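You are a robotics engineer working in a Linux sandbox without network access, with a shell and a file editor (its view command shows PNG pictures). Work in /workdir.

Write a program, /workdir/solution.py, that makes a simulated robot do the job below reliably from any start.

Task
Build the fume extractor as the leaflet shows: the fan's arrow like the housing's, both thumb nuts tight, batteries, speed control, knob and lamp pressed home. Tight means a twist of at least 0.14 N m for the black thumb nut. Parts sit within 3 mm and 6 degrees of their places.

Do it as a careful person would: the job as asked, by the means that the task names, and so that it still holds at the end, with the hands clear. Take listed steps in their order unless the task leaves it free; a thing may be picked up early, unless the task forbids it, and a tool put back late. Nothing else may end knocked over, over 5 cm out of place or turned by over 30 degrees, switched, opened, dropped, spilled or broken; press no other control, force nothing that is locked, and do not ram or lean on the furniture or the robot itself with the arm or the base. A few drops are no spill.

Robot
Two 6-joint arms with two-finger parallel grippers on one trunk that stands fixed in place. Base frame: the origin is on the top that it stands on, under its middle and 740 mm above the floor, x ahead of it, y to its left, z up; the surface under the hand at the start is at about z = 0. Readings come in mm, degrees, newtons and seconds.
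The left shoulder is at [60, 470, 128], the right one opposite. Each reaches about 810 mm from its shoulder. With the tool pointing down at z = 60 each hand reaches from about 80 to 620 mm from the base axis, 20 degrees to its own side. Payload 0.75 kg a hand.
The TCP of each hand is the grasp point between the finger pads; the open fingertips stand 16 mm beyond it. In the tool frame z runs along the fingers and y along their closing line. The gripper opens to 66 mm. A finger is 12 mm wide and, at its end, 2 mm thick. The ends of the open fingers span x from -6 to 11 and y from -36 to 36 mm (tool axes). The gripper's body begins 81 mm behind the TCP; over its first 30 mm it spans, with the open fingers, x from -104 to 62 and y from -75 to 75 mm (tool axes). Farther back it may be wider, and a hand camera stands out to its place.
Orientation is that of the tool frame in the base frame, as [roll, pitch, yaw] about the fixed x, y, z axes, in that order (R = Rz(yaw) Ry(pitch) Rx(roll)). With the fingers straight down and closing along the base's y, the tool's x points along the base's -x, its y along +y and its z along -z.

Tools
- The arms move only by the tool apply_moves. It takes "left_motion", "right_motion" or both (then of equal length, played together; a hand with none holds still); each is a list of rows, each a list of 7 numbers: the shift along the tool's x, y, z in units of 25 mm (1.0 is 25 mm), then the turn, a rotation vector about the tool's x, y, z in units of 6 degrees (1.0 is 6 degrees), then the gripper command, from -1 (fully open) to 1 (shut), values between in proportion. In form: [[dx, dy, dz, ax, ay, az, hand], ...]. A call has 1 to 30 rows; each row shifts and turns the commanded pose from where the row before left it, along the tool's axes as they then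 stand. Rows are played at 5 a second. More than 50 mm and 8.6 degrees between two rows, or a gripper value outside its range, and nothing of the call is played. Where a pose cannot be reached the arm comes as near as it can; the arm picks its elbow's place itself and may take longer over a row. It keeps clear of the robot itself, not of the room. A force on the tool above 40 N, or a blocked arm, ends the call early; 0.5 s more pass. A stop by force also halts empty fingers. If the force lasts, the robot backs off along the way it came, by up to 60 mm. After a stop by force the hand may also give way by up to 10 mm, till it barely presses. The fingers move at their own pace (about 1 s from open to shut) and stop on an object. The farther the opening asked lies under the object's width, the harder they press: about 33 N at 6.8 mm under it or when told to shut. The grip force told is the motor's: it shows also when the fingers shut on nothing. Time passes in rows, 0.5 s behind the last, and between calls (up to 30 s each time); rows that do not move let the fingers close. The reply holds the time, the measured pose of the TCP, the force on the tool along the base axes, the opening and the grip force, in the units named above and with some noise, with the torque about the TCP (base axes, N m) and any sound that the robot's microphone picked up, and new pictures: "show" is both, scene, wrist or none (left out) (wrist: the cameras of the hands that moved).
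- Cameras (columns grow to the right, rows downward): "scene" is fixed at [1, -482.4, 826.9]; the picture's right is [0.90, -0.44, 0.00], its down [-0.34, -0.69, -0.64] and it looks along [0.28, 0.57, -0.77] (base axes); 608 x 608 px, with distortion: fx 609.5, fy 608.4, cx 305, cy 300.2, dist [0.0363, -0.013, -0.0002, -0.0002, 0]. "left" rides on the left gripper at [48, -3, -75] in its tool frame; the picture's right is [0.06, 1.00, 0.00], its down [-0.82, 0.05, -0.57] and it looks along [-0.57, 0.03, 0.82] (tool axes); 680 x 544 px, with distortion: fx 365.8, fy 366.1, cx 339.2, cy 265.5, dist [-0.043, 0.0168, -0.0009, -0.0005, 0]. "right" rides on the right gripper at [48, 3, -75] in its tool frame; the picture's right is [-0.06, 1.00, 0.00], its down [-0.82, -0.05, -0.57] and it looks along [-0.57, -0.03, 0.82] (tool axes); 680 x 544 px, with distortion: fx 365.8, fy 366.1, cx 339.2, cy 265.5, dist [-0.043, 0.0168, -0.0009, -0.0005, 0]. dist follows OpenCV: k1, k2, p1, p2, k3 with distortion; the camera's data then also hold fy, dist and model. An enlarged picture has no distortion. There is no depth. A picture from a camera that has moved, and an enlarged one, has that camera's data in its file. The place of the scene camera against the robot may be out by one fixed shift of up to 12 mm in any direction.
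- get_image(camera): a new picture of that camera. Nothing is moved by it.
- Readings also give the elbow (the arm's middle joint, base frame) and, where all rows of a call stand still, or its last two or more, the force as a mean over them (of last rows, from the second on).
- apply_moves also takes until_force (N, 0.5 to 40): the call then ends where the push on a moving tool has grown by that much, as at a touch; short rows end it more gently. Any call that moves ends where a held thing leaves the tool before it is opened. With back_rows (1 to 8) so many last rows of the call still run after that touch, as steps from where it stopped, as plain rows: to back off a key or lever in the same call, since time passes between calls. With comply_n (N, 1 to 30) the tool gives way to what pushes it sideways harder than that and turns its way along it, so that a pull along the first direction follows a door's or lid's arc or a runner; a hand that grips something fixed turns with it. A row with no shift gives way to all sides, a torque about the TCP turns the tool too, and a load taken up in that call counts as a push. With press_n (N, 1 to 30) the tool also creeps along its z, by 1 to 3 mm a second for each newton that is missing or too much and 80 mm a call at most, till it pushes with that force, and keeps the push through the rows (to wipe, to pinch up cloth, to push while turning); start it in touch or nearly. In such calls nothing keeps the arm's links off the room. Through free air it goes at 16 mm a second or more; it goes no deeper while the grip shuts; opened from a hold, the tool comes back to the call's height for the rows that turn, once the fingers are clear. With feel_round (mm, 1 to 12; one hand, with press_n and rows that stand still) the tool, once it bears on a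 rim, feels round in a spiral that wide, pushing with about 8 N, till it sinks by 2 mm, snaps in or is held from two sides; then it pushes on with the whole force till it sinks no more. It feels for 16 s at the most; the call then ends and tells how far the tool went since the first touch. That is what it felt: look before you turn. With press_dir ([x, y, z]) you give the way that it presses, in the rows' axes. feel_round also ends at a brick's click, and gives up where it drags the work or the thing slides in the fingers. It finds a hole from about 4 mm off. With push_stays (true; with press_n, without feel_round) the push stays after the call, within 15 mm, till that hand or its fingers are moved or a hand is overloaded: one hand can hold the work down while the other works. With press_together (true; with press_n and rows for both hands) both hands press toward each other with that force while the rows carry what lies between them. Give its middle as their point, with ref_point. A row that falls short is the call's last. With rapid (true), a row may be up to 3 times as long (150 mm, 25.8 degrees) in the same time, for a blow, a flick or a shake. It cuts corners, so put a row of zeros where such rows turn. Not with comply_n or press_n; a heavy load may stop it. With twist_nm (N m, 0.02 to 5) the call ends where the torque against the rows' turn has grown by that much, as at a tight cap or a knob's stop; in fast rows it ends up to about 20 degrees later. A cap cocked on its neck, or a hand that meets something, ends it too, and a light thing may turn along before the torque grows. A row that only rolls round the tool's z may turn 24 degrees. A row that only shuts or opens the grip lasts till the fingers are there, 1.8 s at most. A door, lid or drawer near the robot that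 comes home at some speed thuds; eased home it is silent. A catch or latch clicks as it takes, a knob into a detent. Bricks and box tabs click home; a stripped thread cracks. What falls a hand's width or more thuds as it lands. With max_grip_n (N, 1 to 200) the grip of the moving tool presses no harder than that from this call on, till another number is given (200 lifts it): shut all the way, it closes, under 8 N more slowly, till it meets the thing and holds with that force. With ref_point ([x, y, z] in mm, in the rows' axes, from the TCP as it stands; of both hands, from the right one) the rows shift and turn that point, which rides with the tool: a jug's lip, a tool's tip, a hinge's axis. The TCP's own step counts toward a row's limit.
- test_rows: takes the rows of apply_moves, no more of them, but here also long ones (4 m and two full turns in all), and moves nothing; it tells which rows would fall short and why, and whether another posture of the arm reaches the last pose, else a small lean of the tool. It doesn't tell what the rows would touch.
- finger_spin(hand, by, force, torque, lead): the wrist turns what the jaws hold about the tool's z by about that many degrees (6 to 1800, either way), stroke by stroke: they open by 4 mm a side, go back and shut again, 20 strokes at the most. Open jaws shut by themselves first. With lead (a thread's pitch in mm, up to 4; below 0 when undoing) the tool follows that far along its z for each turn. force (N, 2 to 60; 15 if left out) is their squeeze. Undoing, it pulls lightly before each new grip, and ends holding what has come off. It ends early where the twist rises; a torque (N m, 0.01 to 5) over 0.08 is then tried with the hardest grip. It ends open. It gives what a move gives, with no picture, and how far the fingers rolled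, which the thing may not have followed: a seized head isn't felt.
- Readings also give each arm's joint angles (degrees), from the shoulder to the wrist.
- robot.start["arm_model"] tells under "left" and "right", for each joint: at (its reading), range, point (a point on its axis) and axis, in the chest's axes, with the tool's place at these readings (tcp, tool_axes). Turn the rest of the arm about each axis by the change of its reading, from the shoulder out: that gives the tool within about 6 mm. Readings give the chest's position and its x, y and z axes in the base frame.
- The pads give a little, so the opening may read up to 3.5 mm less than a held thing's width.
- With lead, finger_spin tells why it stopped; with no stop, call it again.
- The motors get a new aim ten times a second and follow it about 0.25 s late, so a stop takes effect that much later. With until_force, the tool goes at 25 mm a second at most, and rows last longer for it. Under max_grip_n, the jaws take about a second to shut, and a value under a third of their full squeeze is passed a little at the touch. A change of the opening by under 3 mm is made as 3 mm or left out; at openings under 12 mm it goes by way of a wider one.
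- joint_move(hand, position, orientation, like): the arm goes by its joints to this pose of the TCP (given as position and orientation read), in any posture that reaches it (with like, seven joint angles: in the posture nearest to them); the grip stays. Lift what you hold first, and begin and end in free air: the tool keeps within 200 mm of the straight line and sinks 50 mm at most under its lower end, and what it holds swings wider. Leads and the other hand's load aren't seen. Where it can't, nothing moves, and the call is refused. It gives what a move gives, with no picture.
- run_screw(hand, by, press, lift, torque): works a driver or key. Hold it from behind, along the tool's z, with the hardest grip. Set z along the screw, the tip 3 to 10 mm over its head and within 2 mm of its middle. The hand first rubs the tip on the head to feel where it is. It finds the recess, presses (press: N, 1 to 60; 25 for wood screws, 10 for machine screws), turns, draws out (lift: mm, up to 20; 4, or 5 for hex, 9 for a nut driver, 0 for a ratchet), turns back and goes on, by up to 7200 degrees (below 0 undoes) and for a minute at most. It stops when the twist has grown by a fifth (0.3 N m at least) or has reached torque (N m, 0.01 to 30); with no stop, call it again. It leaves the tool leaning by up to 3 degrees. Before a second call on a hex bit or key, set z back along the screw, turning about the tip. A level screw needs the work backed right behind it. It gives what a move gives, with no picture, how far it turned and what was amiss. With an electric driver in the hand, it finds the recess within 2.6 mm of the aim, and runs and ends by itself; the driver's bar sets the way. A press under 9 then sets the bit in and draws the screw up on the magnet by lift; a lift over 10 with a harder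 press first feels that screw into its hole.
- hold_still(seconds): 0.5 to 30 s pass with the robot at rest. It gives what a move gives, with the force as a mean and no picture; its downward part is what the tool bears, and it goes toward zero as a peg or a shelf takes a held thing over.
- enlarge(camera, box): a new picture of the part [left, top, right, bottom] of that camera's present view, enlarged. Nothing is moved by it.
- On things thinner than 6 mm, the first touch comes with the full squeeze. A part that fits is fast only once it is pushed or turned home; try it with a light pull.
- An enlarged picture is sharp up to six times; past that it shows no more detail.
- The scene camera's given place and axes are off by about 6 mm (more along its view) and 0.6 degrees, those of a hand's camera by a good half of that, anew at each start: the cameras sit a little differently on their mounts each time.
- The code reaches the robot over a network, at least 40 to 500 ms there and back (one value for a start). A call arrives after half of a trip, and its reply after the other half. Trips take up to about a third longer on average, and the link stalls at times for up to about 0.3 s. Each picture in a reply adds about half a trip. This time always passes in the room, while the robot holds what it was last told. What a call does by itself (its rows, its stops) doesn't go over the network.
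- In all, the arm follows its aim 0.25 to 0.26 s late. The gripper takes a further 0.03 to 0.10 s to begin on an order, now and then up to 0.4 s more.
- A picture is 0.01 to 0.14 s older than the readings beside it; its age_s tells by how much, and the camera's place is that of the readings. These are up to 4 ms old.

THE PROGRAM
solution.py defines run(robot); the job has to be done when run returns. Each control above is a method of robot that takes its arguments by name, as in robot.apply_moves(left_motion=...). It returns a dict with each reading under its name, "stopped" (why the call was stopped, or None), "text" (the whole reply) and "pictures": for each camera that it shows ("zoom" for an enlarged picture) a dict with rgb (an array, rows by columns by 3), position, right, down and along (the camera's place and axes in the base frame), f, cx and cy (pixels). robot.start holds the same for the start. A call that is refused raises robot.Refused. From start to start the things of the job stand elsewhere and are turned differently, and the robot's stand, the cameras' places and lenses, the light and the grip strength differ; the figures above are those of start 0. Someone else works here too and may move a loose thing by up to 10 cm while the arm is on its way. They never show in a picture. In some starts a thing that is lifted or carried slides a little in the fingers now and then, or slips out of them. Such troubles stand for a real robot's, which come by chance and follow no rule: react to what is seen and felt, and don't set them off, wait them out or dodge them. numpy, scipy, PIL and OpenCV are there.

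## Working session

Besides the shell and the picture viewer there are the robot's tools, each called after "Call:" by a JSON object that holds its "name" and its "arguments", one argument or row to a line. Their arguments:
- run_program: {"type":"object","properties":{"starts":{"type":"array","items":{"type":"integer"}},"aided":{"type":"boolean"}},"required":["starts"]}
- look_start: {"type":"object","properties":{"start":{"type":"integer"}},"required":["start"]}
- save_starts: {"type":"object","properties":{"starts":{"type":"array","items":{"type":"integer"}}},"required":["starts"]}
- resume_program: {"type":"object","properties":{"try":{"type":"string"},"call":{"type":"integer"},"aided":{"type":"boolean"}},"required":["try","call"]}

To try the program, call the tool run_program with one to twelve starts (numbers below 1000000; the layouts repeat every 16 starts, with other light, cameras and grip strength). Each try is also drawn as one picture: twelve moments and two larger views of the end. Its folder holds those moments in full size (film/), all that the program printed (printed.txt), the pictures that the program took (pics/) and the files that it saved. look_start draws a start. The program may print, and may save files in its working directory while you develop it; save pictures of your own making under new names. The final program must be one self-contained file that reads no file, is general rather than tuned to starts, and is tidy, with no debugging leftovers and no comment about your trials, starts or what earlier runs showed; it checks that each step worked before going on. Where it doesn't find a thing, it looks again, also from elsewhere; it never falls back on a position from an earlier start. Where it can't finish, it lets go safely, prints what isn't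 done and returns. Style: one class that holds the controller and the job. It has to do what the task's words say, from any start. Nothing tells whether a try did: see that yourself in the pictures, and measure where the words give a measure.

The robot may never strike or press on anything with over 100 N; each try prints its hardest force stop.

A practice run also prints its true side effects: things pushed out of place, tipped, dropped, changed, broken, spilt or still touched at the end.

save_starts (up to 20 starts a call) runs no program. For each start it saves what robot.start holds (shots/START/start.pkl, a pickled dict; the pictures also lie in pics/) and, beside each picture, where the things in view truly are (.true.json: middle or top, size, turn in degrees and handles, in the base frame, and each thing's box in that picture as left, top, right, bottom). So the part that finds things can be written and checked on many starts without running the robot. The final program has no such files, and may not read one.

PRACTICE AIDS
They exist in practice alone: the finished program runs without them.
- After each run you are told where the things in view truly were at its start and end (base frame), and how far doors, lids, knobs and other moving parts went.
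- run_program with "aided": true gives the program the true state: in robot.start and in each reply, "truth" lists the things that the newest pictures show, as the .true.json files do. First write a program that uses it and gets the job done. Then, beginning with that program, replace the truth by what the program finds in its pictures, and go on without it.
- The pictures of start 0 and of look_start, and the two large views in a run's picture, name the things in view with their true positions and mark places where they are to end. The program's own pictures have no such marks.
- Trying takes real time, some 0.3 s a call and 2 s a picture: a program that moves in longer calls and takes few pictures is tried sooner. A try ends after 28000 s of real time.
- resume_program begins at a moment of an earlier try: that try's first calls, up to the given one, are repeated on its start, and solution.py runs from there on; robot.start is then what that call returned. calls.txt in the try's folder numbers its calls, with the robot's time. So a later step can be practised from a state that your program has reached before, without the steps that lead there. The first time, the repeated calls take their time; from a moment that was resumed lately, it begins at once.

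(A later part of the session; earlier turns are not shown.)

View /workdir/runs/011_start1/film.png

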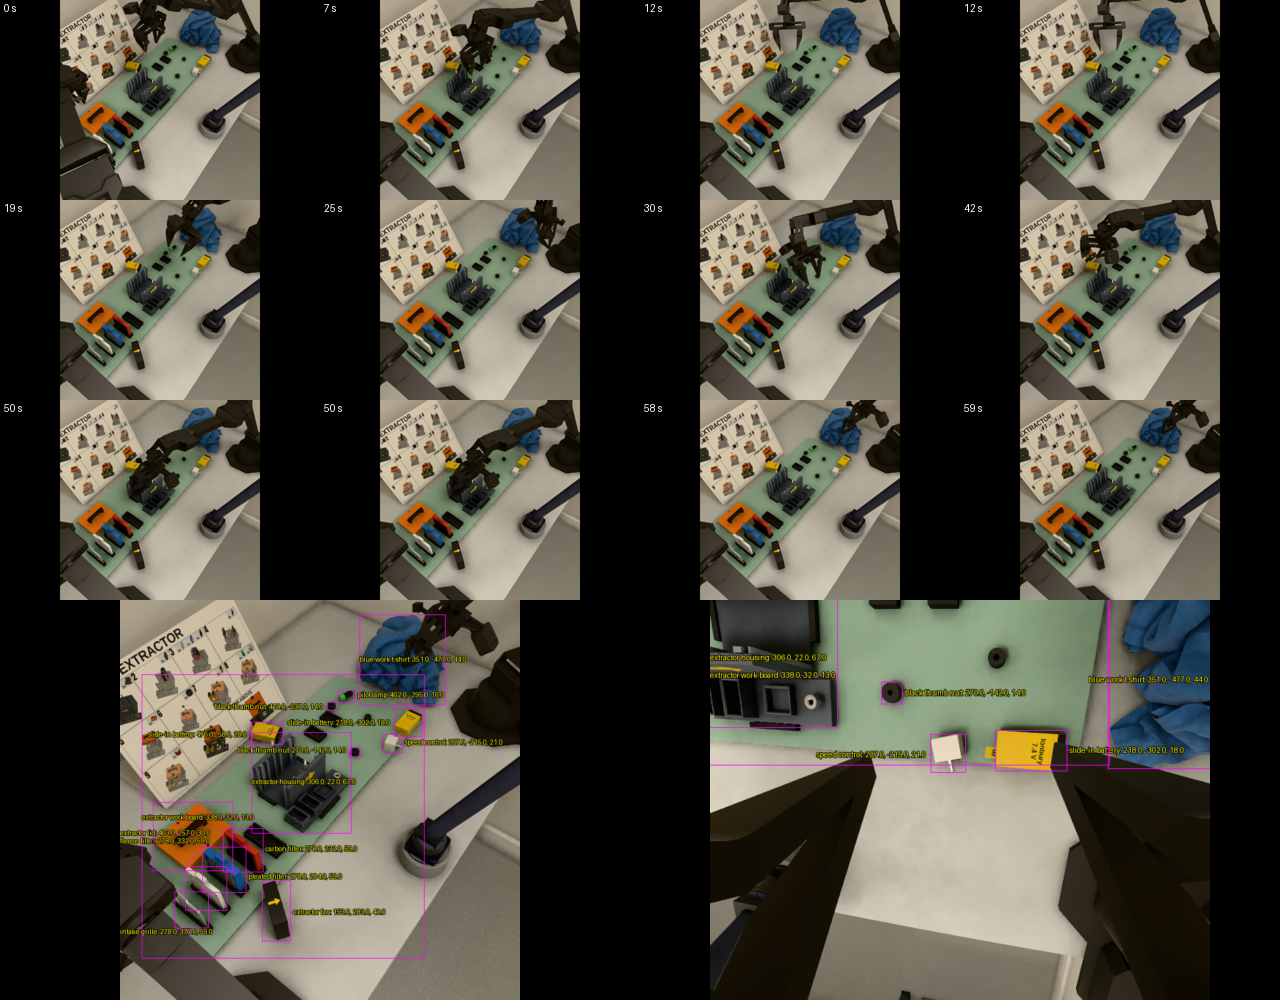

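```bash
cd /workdir; ls; ls src dev tools runs; wc -l src/*.py
```

```text
dev
pics
runs
shots
solution.py
src
start0
tools
dev:
common.py
stair.py
survey.py

runs:
002_start5
003_start5
004_start5
005_start7
006_start7
007_start6
008_start0
009_start0
010_start0
010_start3
011_start1
011_start10
011_start11
011_start12
011_start14
011_start15
011_start2
011_start4
011_start5
011_start6
011_start8
011_start9

src:
10_maths.py
20_solids.py
30_models.py
40_vision.py
45_finding.py
50_arm.py
55_room.py
60_motion.py
70_looking.py
99_end.py

tools:
ba.py
ba0.py
ba2.py
base.py
build.py
expl.py
kcal.py
kin.py
lib.py
meas.py
mont.py
pm.py
stiff.py
truth.py
   78 src/10_maths.py
  129 src/20_solids.py
  185 src/30_models.py
  199 src/40_vision.py
  246 src/45_finding.py
  131 src/50_arm.py
   39 src/55_room.py
  178 src/60_motion.py
  112 src/70_looking.py
    1 src/99_end.py
 1298 total
```

```bash
cd /workdir; cat src/00*.py src/10_maths.py src/20_solids.py src/30_models.py
```

```text
"""Builds the fume extractor: finds the parts with the cameras, plans the grasps and fits part after part."""
import itertools
from types import SimpleNamespace as Record

import cv2
import numpy as np
from scipy import ndimage, optimize
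from scipy.spatial import cKDTree
from scipy.spatial.transform import Rotation

# ---------------------------------------------------------------- poses (4 x 4 matrices, mm and degrees)

RAD = np.pi / 180
X, Y, Z = np.eye(3)


def unit(v):
    return v / np.maximum(np.linalg.norm(v, axis=-1, keepdims=True), 1e-12)


def turn(vector):
    return cv2.Rodrigues(np.asarray(vector, float) * RAD)[0]


def turn_vector(rotation):
    return Rotation.from_matrix(rotation[:3, :3]).as_rotvec() / RAD


def pose(place=(0, 0, 0), rotation=None):
    result = np.eye(4)
    result[:3, 3] = place
    if rotation is not None:
        result[:3, :3] = rotation
    return result


def turned(vector):
    return pose(rotation=turn(vector))


def inverse(a):
    return pose(-a[:3, :3].T @ a[:3, 3], a[:3, :3].T)


def carry(a, points):
    return np.asarray(points, float) @ a[:3, :3].T + a[:3, 3]


def shifted(a, by):
    return pose(by) @ a


def nudged(a, step, pivot=None):
    """Pose a, turned by step[3:] about the pivot (its own origin if none) and shifted by step[:3]."""
    pivot = a[:3, 3] if pivot is None else pivot
    rotation = turn(step[3:])
    return pose(pivot - rotation @ pivot + step[:3], rotation) @ a


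def difference(a, b, pivot=None):
    """The step that nudges b onto a."""
    pivot = b[:3, 3] if pivot is None else pivot
    change = a @ inverse(b)
    return np.r_[carry(change, pivot) - pivot, turn_vector(change)]


def angle_between(a, b):
    return np.arccos(np.clip(unit(a) @ unit(b), -1, 1)) / RAD


def swing(a, b):
    """The smallest rotation that takes direction a to direction b."""
    axis = np.cross(a, b)
    if np.linalg.norm(axis) < 1e-9:
        axis = np.cross(a, [0.36, 0.48, 0.8])
    return turn(unit(axis) * angle_between(a, b))


# ---------------------------------------------------------------- solids

TONES = {
    "board": (150, 185, 150), "table": (195, 190, 185), "housing": (72, 76, 84), "black": (28, 27, 26),
    "yellow": (225, 175, 20), "orange": (225, 110, 25), "red": (205, 45, 35), "blue": (45, 105, 185),
    "white": (235, 230, 215), "green": (55, 185, 65), "steel": (185, 180, 172),
}
TONE = {name: index for index, name in enumerate(TONES)}
TONE_RGB = np.array(list(TONES.values()), float)


def rectangle(x0, x1, y0, y1, z):
    return np.array([[x0, y0, z], [x1, y0, z], [x1, y1, z], [x0, y1, z]], float)


def circle(radius, z, x=0.0, y=0.0, count=36):
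    angles = np.arange(count) * 2 * np.pi / count
    return np.c_[x + radius * np.cos(angles), y + radius * np.sin(angles), np.full(count, float(z))]


def loft(rings, tone, traced=True):
    """A convex solid through a stack of rings. Rings of many corners make it round."""
    rings = np.array(rings, float)
    middle = rings.reshape(-1, 3).mean(0)
    onward = np.roll(rings, -1, axis=1)

    def outward(normals, points):
        return unit(normals) * np.where(((points - middle) * normals).sum(-1, keepdims=True) < 0, -1, 1)

    centres = (rings[:-1] + rings[1:] + onward[:-1] + onward[1:]) / 4
    sides = outward(np.cross(onward[1:] - rings[:-1], rings[1:] - onward[:-1]), centres)
    ends = rings[[0, -1]].mean(1)
    caps = outward(np.cross(rings[[0, -1]] - ends[:, None], onward[[0, -1]] - ends[:, None]).sum(1), ends)
    count = rings.shape[1]
    smooth = count > 12
    faces = np.concatenate([np.broadcast_to(caps[0], (1, count, 3)), sides, np.broadcast_to(caps[1], (1, count, 3))])
    around = np.stack([rings, onward, faces[:-1], faces[1:]], 2).reshape(-1, 4, 3)
    along = np.stack([rings[:-1], rings[1:], np.roll(sides, 1, axis=1), sides], 2).reshape(-1, 4, 3)
    skip = 3 if smooth else 1
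    normals = np.vstack([sides[:, ::skip].reshape(-1, 3), caps])
    offsets = (normals * np.vstack([centres[:, ::skip].reshape(-1, 3), ends])).sum(1)
    edges = np.concatenate([around, along]) if traced else np.zeros((0, 4, 3))
    return Record(planes=np.c_[normals, offsets], edges=edges, tone=TONE[tone], corners=rings.reshape(-1, 3),
                  smooth=(np.arange(len(edges)) >= len(around)) & smooth, mark=False)


def box(x0, x1, y0, y1, z0, z1, tone, traced=True):
    return loft([rectangle(x0, x1, y0, y1, z0), rectangle(x0, x1, y0, y1, z1)], tone, traced)


def block(levels, tone, x=0.0, y=0.0):
    """A solid through rectangles given as (half length, half width, height)."""
    return loft([rectangle(x - a, x + a, y - b, y + b, z) for a, b, z in levels], tone)


def lathe(levels, tone, x=0.0, y=0.0, traced=True):
    """A round solid through circles given as (radius, height)."""
    return loft([circle(r, z, x, y) for r, z in levels], tone, traced)


def mark(outline, normal, tone):
    """A flat patch of another colour on a face: a print, a hole or an inlay."""
    outline = np.array(outline, float)
    piece = loft([outline, outline + 0.06 * np.asarray(normal)], tone)
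    piece.edges = piece.edges[len(outline):2 * len(outline)]
    piece.smooth, piece.mark = piece.smooth[:len(outline)], True
    return piece


def moved(piece, a):
    normals = piece.planes[:, :3] @ a[:3, :3].T
    edges = piece.edges @ a[:3, :3].T
    edges[:, :2] += a[:3, 3]
    return Record(planes=np.c_[normals, piece.planes[:, 3] + normals @ a[:3, 3]], edges=edges, tone=piece.tone,
                  corners=carry(a, piece.corners), smooth=piece.smooth, mark=piece.mark)


def shape(pieces, spacing=2.0):
    """Joins pieces into one rigid shape, with points spaced along its edges."""
    edges = np.concatenate([p.edges for p in pieces])
    owner = np.concatenate([np.full(len(p.edges), i) for i, p in enumerate(pieces)])
    lengths = np.linalg.norm(edges[:, 1] - edges[:, 0], axis=1)
    smooth = np.concatenate([p.smooth for p in pieces])
    counts = np.maximum(1, np.round(lengths / np.maximum(spacing, lengths / 60))).astype(int)
    which = np.repeat(np.arange(len(edges)), counts)
    share = np.concatenate([(np.arange(n) + 0.5) / n for n in counts] + [np.zeros(0)])
    start, end = edges[which, 0], edges[which, 1]
    corners = np.vstack([p.corners for p in pieces])
    marks = np.array([p.mark for p in pieces])
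    return Record(
        pieces=pieces, edges=edges, which=which, share=share,
        points=start + (end - start) * share[:, None], tangents=unit(end - start), faces=edges[which, 2:],
        owner=owner[which], smooth=smooth[which], marks=marks, tones=np.array([p.tone for p in pieces]),
        weights=np.minimum(1, lengths / counts / spacing)[which],
        planes=np.vstack([p.planes for p in pieces]), starts=np.cumsum([0] + [len(p.planes) for p in pieces[:-1]]),
        corners=corners, low=corners.min(0), high=corners.max(0))


def ray_hits(form, origin, rays):
    """For each ray and piece, the multiple of the ray at which it enters the piece (infinite for a miss)."""
    normals = form.planes[:, :3].astype(np.float32)
    room = (form.planes[:, 3] - form.planes[:, :3] @ origin).astype(np.float32)
    rate = normals @ rays.T.astype(np.float32)
    rate[rate == 0] = 1e-9
    reach = room[:, None] / rate
    enter = np.maximum.reduceat(np.where(rate < 0, reach, -np.inf), form.starts)
    leave = np.minimum.reduceat(np.where(rate > 0, reach, np.inf), form.starts)
    return np.where((enter < leave) & (enter > 0), enter, np.inf).T


def cast(bodies, origin, rays):
    """Follows rays through (shape, pose) bodies: the multiple of each ray at its hit, the tone and the body."""
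    nearest = np.full(len(rays), np.inf)
    tones, found = np.full(len(rays), -1), np.full(len(rays), -1)
    square = (rays * rays).sum(1)
    for index, (form, where) in enumerate(bodies):
        middle = carry(where, (form.low + form.high) / 2) - origin
        radius = np.linalg.norm(form.high - form.low) / 2
        close = np.flatnonzero(middle @ middle - (rays @ middle) ** 2 / square < radius ** 2)
        if len(close):
            hits = ray_hits(form, carry(inverse(where), origin), rays[close] @ where[:3, :3])
            piece = hits.argmin(1)
            reach = hits[np.arange(len(close)), piece]
            better = reach < nearest[close]
            close = close[better]
            nearest[close], tones[close], found[close] = reach[better], form.tones[piece[better]], index
    return nearest, tones, found


# ---------------------------------------------------------------- the things of the job
# The site frame has its origin on the table under the middle of the duct, and its y along the duct.
# A part's frame has its origin in the middle of its foot, and the site's axes once the part is fitted.

BOARD = Record(x0=-135.0, x1=144.0, y0=-380.0, y1=400.0, top=8.0)
FLOOR, WALL_TOP, LID_TOP, SHELF_TOP, STUD_TOP, STUD_X, SHELF_X = 14.0, 94.0, 114.0, 18.0, 126.0, 44.5, -78.0
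SLOTS = [(55, 4), (38, 8), (19, 16), (-1, 12), (-28, 25), (-55, 4)]
HOLDERS = [(-55, 152, 25), (-55, 210, 12), (-55, 262, 16), (-55, 310, 8), (-55, 355, 4), (60, 355, 4)]
PAD = np.array([4.0, 0.0, 11.0])


def arrow(length, where):
    """A yellow arrow that points along -y, printed on the xy plane of the given pose."""
    shaft = rectangle(-0.115, 0.115, -0.07, 0.5, 0)
    head = np.array([[-0.29, -0.07, 0], [0.29, -0.07, 0], [0, -0.5, 0]])
    return [mark(carry(where, outline * length), where[:3, 2], "yellow") for outline in (shaft, head)]


def pocket(y, half_x, half_y, top):
    walls = []
    for side, (near, half) in enumerate([(half_x, half_y), (half_y, half_x)] * 2):
        rings = [rectangle(near + lead, near + 3.3, -half - 3.3, half + 3.3, z)
                 for lead, z in ((0, SHELF_TOP), (0, top - 1.5), (3, top))]
        walls.append(moved(loft(rings, "housing"), pose((SHELF_X, y, 0), turn(Z * 90 * side))))
    return walls


def site_pieces():
    """The work board with its holders, and the housing that sits on it."""
    top = BOARD.top
    pieces = [box(BOARD.x0, BOARD.x1, BOARD.y0, BOARD.y1, 0, top, "board"),
              mark(rectangle(-128.6, -115.5, -348.7, -276.3, top), Z, "yellow"),
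              box(-114, -105.3, -35, 35, top, 15, "black"), box(51.5, 60.1, -35, 35, top, 15, "black"),
              lathe([(9, top), (9, 20)], "black", -23, -280),
              box(-40.6, 40.6, -62, 62, top, FLOOR, "housing"), box(-105, -51, -88, 88, top, SHELF_TOP, "housing"),
              lathe([(8, SHELF_TOP), (8, 30)], "steel", SHELF_X, -70), mark(circle(2.9, 30, SHELF_X, -70), Z, "black"),
              *pocket(72, 19.3, 10.3, 39.7), *pocket(30, 19.3, 10.3, 39.7), *pocket(-22, 13.3, 15.3, 27.7),
              *arrow(47.5, pose((-51, -0.5, 69.5), turn(-90 * Y)))]
    pieces += [box(x - 44.4, x + 44.4, y - t / 2 - 4.3, y + t / 2 + 4.3, top, 25.4, "black") for x, y, t in HOLDERS]
    pieces += [box(25.5, 74.5, y - 15.5, y + 15.5, top, 19.4, "black") for y in (-155, -220)]
    ends = [62] + [y + side * (t / 2 + 0.3) for y, t in SLOTS for side in (1, -1)] + [-62]
    for side in (-1, 1):
        pieces += [box(-10, 40, side * 62.1, side * 71, top, 15, "black"),
                   box(side * 40.6, side * 51, -62, 62, top, WALL_TOP, "housing"),
                   lathe([(2.5, WALL_TOP), (2.5, STUD_TOP - 1), (1.5, STUD_TOP)], "steel", side * STUD_X)]
        pieces += [loft([rectangle(side * 35.5, side * 40.6, low + lead, high - lead, z)
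                         for lead, z in ((0, FLOOR), (0, WALL_TOP - 2), (1.5, WALL_TOP))], "housing")
                   for high, low in zip(ends[::2], ends[1::2])]
        x = SHELF_X + 8 * side
        pieces += [mark(rectangle(x - 2.1, x + 2.1, y - 3.2, y + 3.2, SHELF_TOP), Z, "yellow") for y in (72, 30)]
    return pieces


SITE = shape(site_pieces())
TABLE = shape([box(-900, 900, -900, 900, -20, 0, "table", False)])
FIXED = [(SITE, np.eye(4)), (TABLE, np.eye(4))]


def finger_section(z, opening):
    """A finger's extent along the tool's x and y at a height z of the tool frame."""
    levels = [-60, -50, -36, 15.5]
    return (np.interp(z, levels, [-29, -29, -22, -1]), np.interp(z, levels, [29, 29, 19, 10]),
            opening / 2 + np.interp(z, [-60, 15.5], [6, -0.5]), opening / 2 + np.interp(z, levels, [28, 26, 23, 1.5]))


def finger_shape(opening):
    """What the fingers hide from the hand's camera."""
    def ring(z, side):
        x0, x1, y0, y1 = finger_section(z, opening)
        return rectangle(x0 - 1, x1 + 1, side * (y0 - 1.2), side * (y1 + 1), z + 0.7)
    return shape([loft([ring(a, side), ring(b, side)], "black", False)
                  for side in (-1, 1) for a, b in ((-75, -50), (-50, -36), (-36, 15.5))])


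def gripper_points(opening):
    """Points on the gripper in the tool frame, each with the class of the margin that it needs."""
    def grid(x0, x1, y0, y1, z, spacing):
        xs, ys = (np.linspace(a, b, 2 + int(abs(b - a) / spacing)) for a, b in ((x0, x1), (y0, y1)))
        return [(x, y, z) for x in xs for y in ys if x in (x0, x1) or y in (y0, y1) or spacing > 10]
    tips, fingers, body = [], [], []
    for group, heights, spacing in ((tips, (15.5, 11, 6, 0), 4), (fingers, (-8, -16, -25, -36, -48, -60), 9)):
        for z, side in itertools.product(heights, (-1, 1)):
            x0, x1, y0, y1 = finger_section(z, opening)
            group += grid(x0, x1, side * y0, side * y1, z, spacing)
    for x0, x1, half, heights in ((-20, 20, 76, (-75, -103)), (-20, 20, 30, (-60,)),
                                  (30, 62, 10, (-72, -95)), (-107, -30, 23, (-92, -135)),
                                  (-37, 25, 37, (-135, -170, -205, -235))):
        for z in heights:
            body += grid(x0, x1, -half, half, z, 22)
    return np.array(tips + fingers + body), np.repeat([0, 1, 2], [len(tips), len(fingers), len(body)])


def spins(step, axis=Z):
    return [turned(axis * angle) for angle in range(0, 360, step)]


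def pinch(point, axis, width, pad=PAD):
    """All grasps of a point with the fingers closing along an axis: (tool pose in the part's frame, width)."""
    tools = [pose(point, swing(Y, side * axis) @ turn(Y * angle)) @ pose(-pad)
             for side in (1, -1) for angle in np.arange(0, 360, 7.5)]
    return [(tool, width) for tool in tools]


def make_kind(name, pieces, tone, grasps, twins, entry, stands, lies=(), leans=(), lookalikes=None):
    """A sort of part. Twins are turns that leave it as it was, and lookalikes those that do so but for its
    marks. It may be set down as in stands, and be found so or as in lies and leans. Entry is the height over
    its seat at which it first meets its guides."""
    form = shape(pieces, 1.5)
    middle = (form.low + form.high) / 2
    tools, widths = (np.array(column) for column in zip(*grasps))
    free = np.zeros(len(tools), bool)
    for width in set(widths):
        points = np.einsum("gij,pj->gpi", tools[widths == width, :3, :3], gripper_points(width + 2)[0])
        points = (points + tools[widths == width, None, :3, 3]).astype(np.float32)
        free[widths == width] = np.all([((points @ p.planes[:, :3].T - p.planes[:, 3]).max(-1) > 0).all(-1)
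                                        for p in pieces if not p.mark], 0)
    return Record(name=name, form=form, middle=middle, tone=tone, tools=tools[free], widths=widths[free],
                  twins=np.array(twins), lookalikes=np.array(lookalikes or twins), round=len(twins) > 4, entry=entry,
                  rests=[turned(rest) for rest in (*stands, *lies, *leans)], stands=len(stands),
                  flat_rests=len(stands) + len(lies), radius=np.linalg.norm(form.high - middle))


def plate(name, thickness, tone, medium=None):
    half, tab = thickness / 2, min(thickness, 8)
    pieces = [box(-40, 40, -half, half, 0, 80, tone), box(-11, 11, -tab / 2, tab / 2, 80, 94, tone)]
    if medium:
        face = rectangle(-34, 34, 6, 74, 0)[:, [0, 2, 1]]
        pieces += [mark(face + side * half * Y, side * Y, medium) for side in (-1, 1)]
    return make_kind(name, pieces, tone, pinch((0, 0, 87.5), Y, tab) + pinch((0, 0, 88), X, 22), spins(180),
                     WALL_TOP - FLOOR, stands=[], lies=[0 * X, 90 * X])


def fan_kind():
    pieces = [box(-40, 40, -12.5, 12.5, 0, 80, "black"), *arrow(20, pose((0, 0, 80)))]
    for side, radius, tone in ((1, 37.3, "black"), (-1, 37.3, "black"), (1, 15, "black"), (-1, 12, "yellow")):
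        centre = [0, side * (12.5 + 0.05 * (radius < 20)), 40]
        pieces.append(mark(circle(radius, 0)[:, [0, 2, 1]] + centre, side * Y, tone))
    quarters = [pose(40 * Z) @ spin @ pose(-40 * Z) for spin in spins(90, Y)]
    grasps = [grasp for quarter in quarters for place in ((0, 0, 70), (25, 0, 65))
              for grasp in pinch(carry(quarter, place), Y, 25)]
    return make_kind("fan", pieces, "black", grasps, spins(360), WALL_TOP - FLOOR,
                     stands=[0 * Y, 90 * Y, -90 * Y], lies=[180 * Y, 90 * X, -90 * X],
                     lookalikes=[quarter @ flip for quarter in quarters for flip in spins(180)])


FAN = fan_kind()
FLEECE = plate("fleece filter", 8, "white")
PLEATED = plate("pleated filter", 16, "blue", "black")
CARBON = plate("carbon filter", 12, "red", "black")
GRILLE = plate("grille", 4, "steel")
LID = make_kind(
    "lid", [box(-51, 51, -62, 62, 0, 20, "orange"), block([(6.8, 38.8, 34), (6.8, 38.8, 42), (5, 37, 44)], "black"),
            *[box(-6.6, 6.6, side * 27.6, side * 36.5, 20, 34, "black") for side in (-1, 1)],
            *[mark(circle(2.9, 20, side * STUD_X), Z, "black") for side in (-1, 1)]],
    "orange", pinch((0, 0, 38.5), X, 14), spins(180), STUD_TOP - WALL_TOP, stands=[0 * X])
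NUT = make_kind(
    "thumb nut", [lathe([(10.7, 0), (10.7, 12)], "black")],
    "black", pinch((0, 0, 6), Y, 21.5, pad=np.array([2.0, 0, 12])) + pinch((0, 0, 6), Z, 12),
    [spin @ flip for flip in (np.eye(4), pose(12 * Z, turn(180 * Y))) for spin in spins(15)], STUD_TOP - LID_TOP,
    stands=[0 * X], lies=[90 * Y], leans=[25 * Y, 48 * Y])
BATTERY = make_kind(
    "battery", [block([(18, 9, 0), (19, 10, 1), (19, 10, 62.3)], "yellow"), box(-19, 19, -10, 10, 62.3, 70, "black")],
    "yellow", pinch((0, 0, 48), X, 38) + pinch((0, 0, 22), X, 38) + pinch((0, 0, 59), Y, 20), spins(180),
    39.7 - SHELF_TOP, stands=[0 * X, 90 * X], lies=[90 * Y, 180 * X])
CONTROL = make_kind(
    "speed control", [block([(12, 14, 0), (13, 15, 1), (13, 15, 26)], "white"), lathe([(4.8, 26), (4.8, 29.7)], "steel"),
                      lathe([(3, 29.7), (3, 40.3), (2.3, 41)], "steel")],
    "white", pinch((0, 0, 19), Y, 30) + pinch((0, 0, 19), X, 26), spins(180), 27.7 - SHELF_TOP,
    stands=[0 * X, 90 * Y], lies=[90 * X])
LAMP = make_kind(
    "lamp", [lathe([(1.9, 0), (2.5, 0.6), (2.5, 12)], "steel"), lathe([(6.2, 12), (7.1, 13), (7.1, 38)], "black"),
             lathe([(8.3, 38), (9, 38.7), (9, 51.5), (6.4, 54)], "green")],
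    "green", pinch((0, 0, 27), Y, 14.2) + pinch((0, 0, 45), Y, 18), spins(15), 30 - SHELF_TOP,
    stands=[86 * Y], lies=[180 * Y])
KNOB = make_kind(
    "knob", [lathe([(9.7, 0), (9.7, 15), (9, 16)], "red"), mark(circle(8.9, 16), Z, "white")],
    "red", pinch((0, 0, 9), Y, 19.5), spins(15), 11.0, stands=[0 * X, 90 * Y], lies=[180 * Y])

STEPS = [(FAN, (0, -28, FLOOR)), (FLEECE, (0, 38, FLOOR)), (PLEATED, (0, 19, FLOOR)), (CARBON, (0, -1, FLOOR)),
         (GRILLE, (0, 55, FLOOR)), (GRILLE, (0, -55, FLOOR)), (LID, (0, 0, WALL_TOP)),
         (NUT, (STUD_X, 0, LID_TOP)), (NUT, (-STUD_X, 0, LID_TOP)),
         (BATTERY, (SHELF_X, 30, SHELF_TOP)), (BATTERY, (SHELF_X, 72, SHELF_TOP)),
         (LAMP, (SHELF_X, -70, SHELF_TOP)), (CONTROL, (SHELF_X, -22, SHELF_TOP)), (KNOB, (SHELF_X, -22, 48))]

cat: 'src/00*.py': No such file or directory
```

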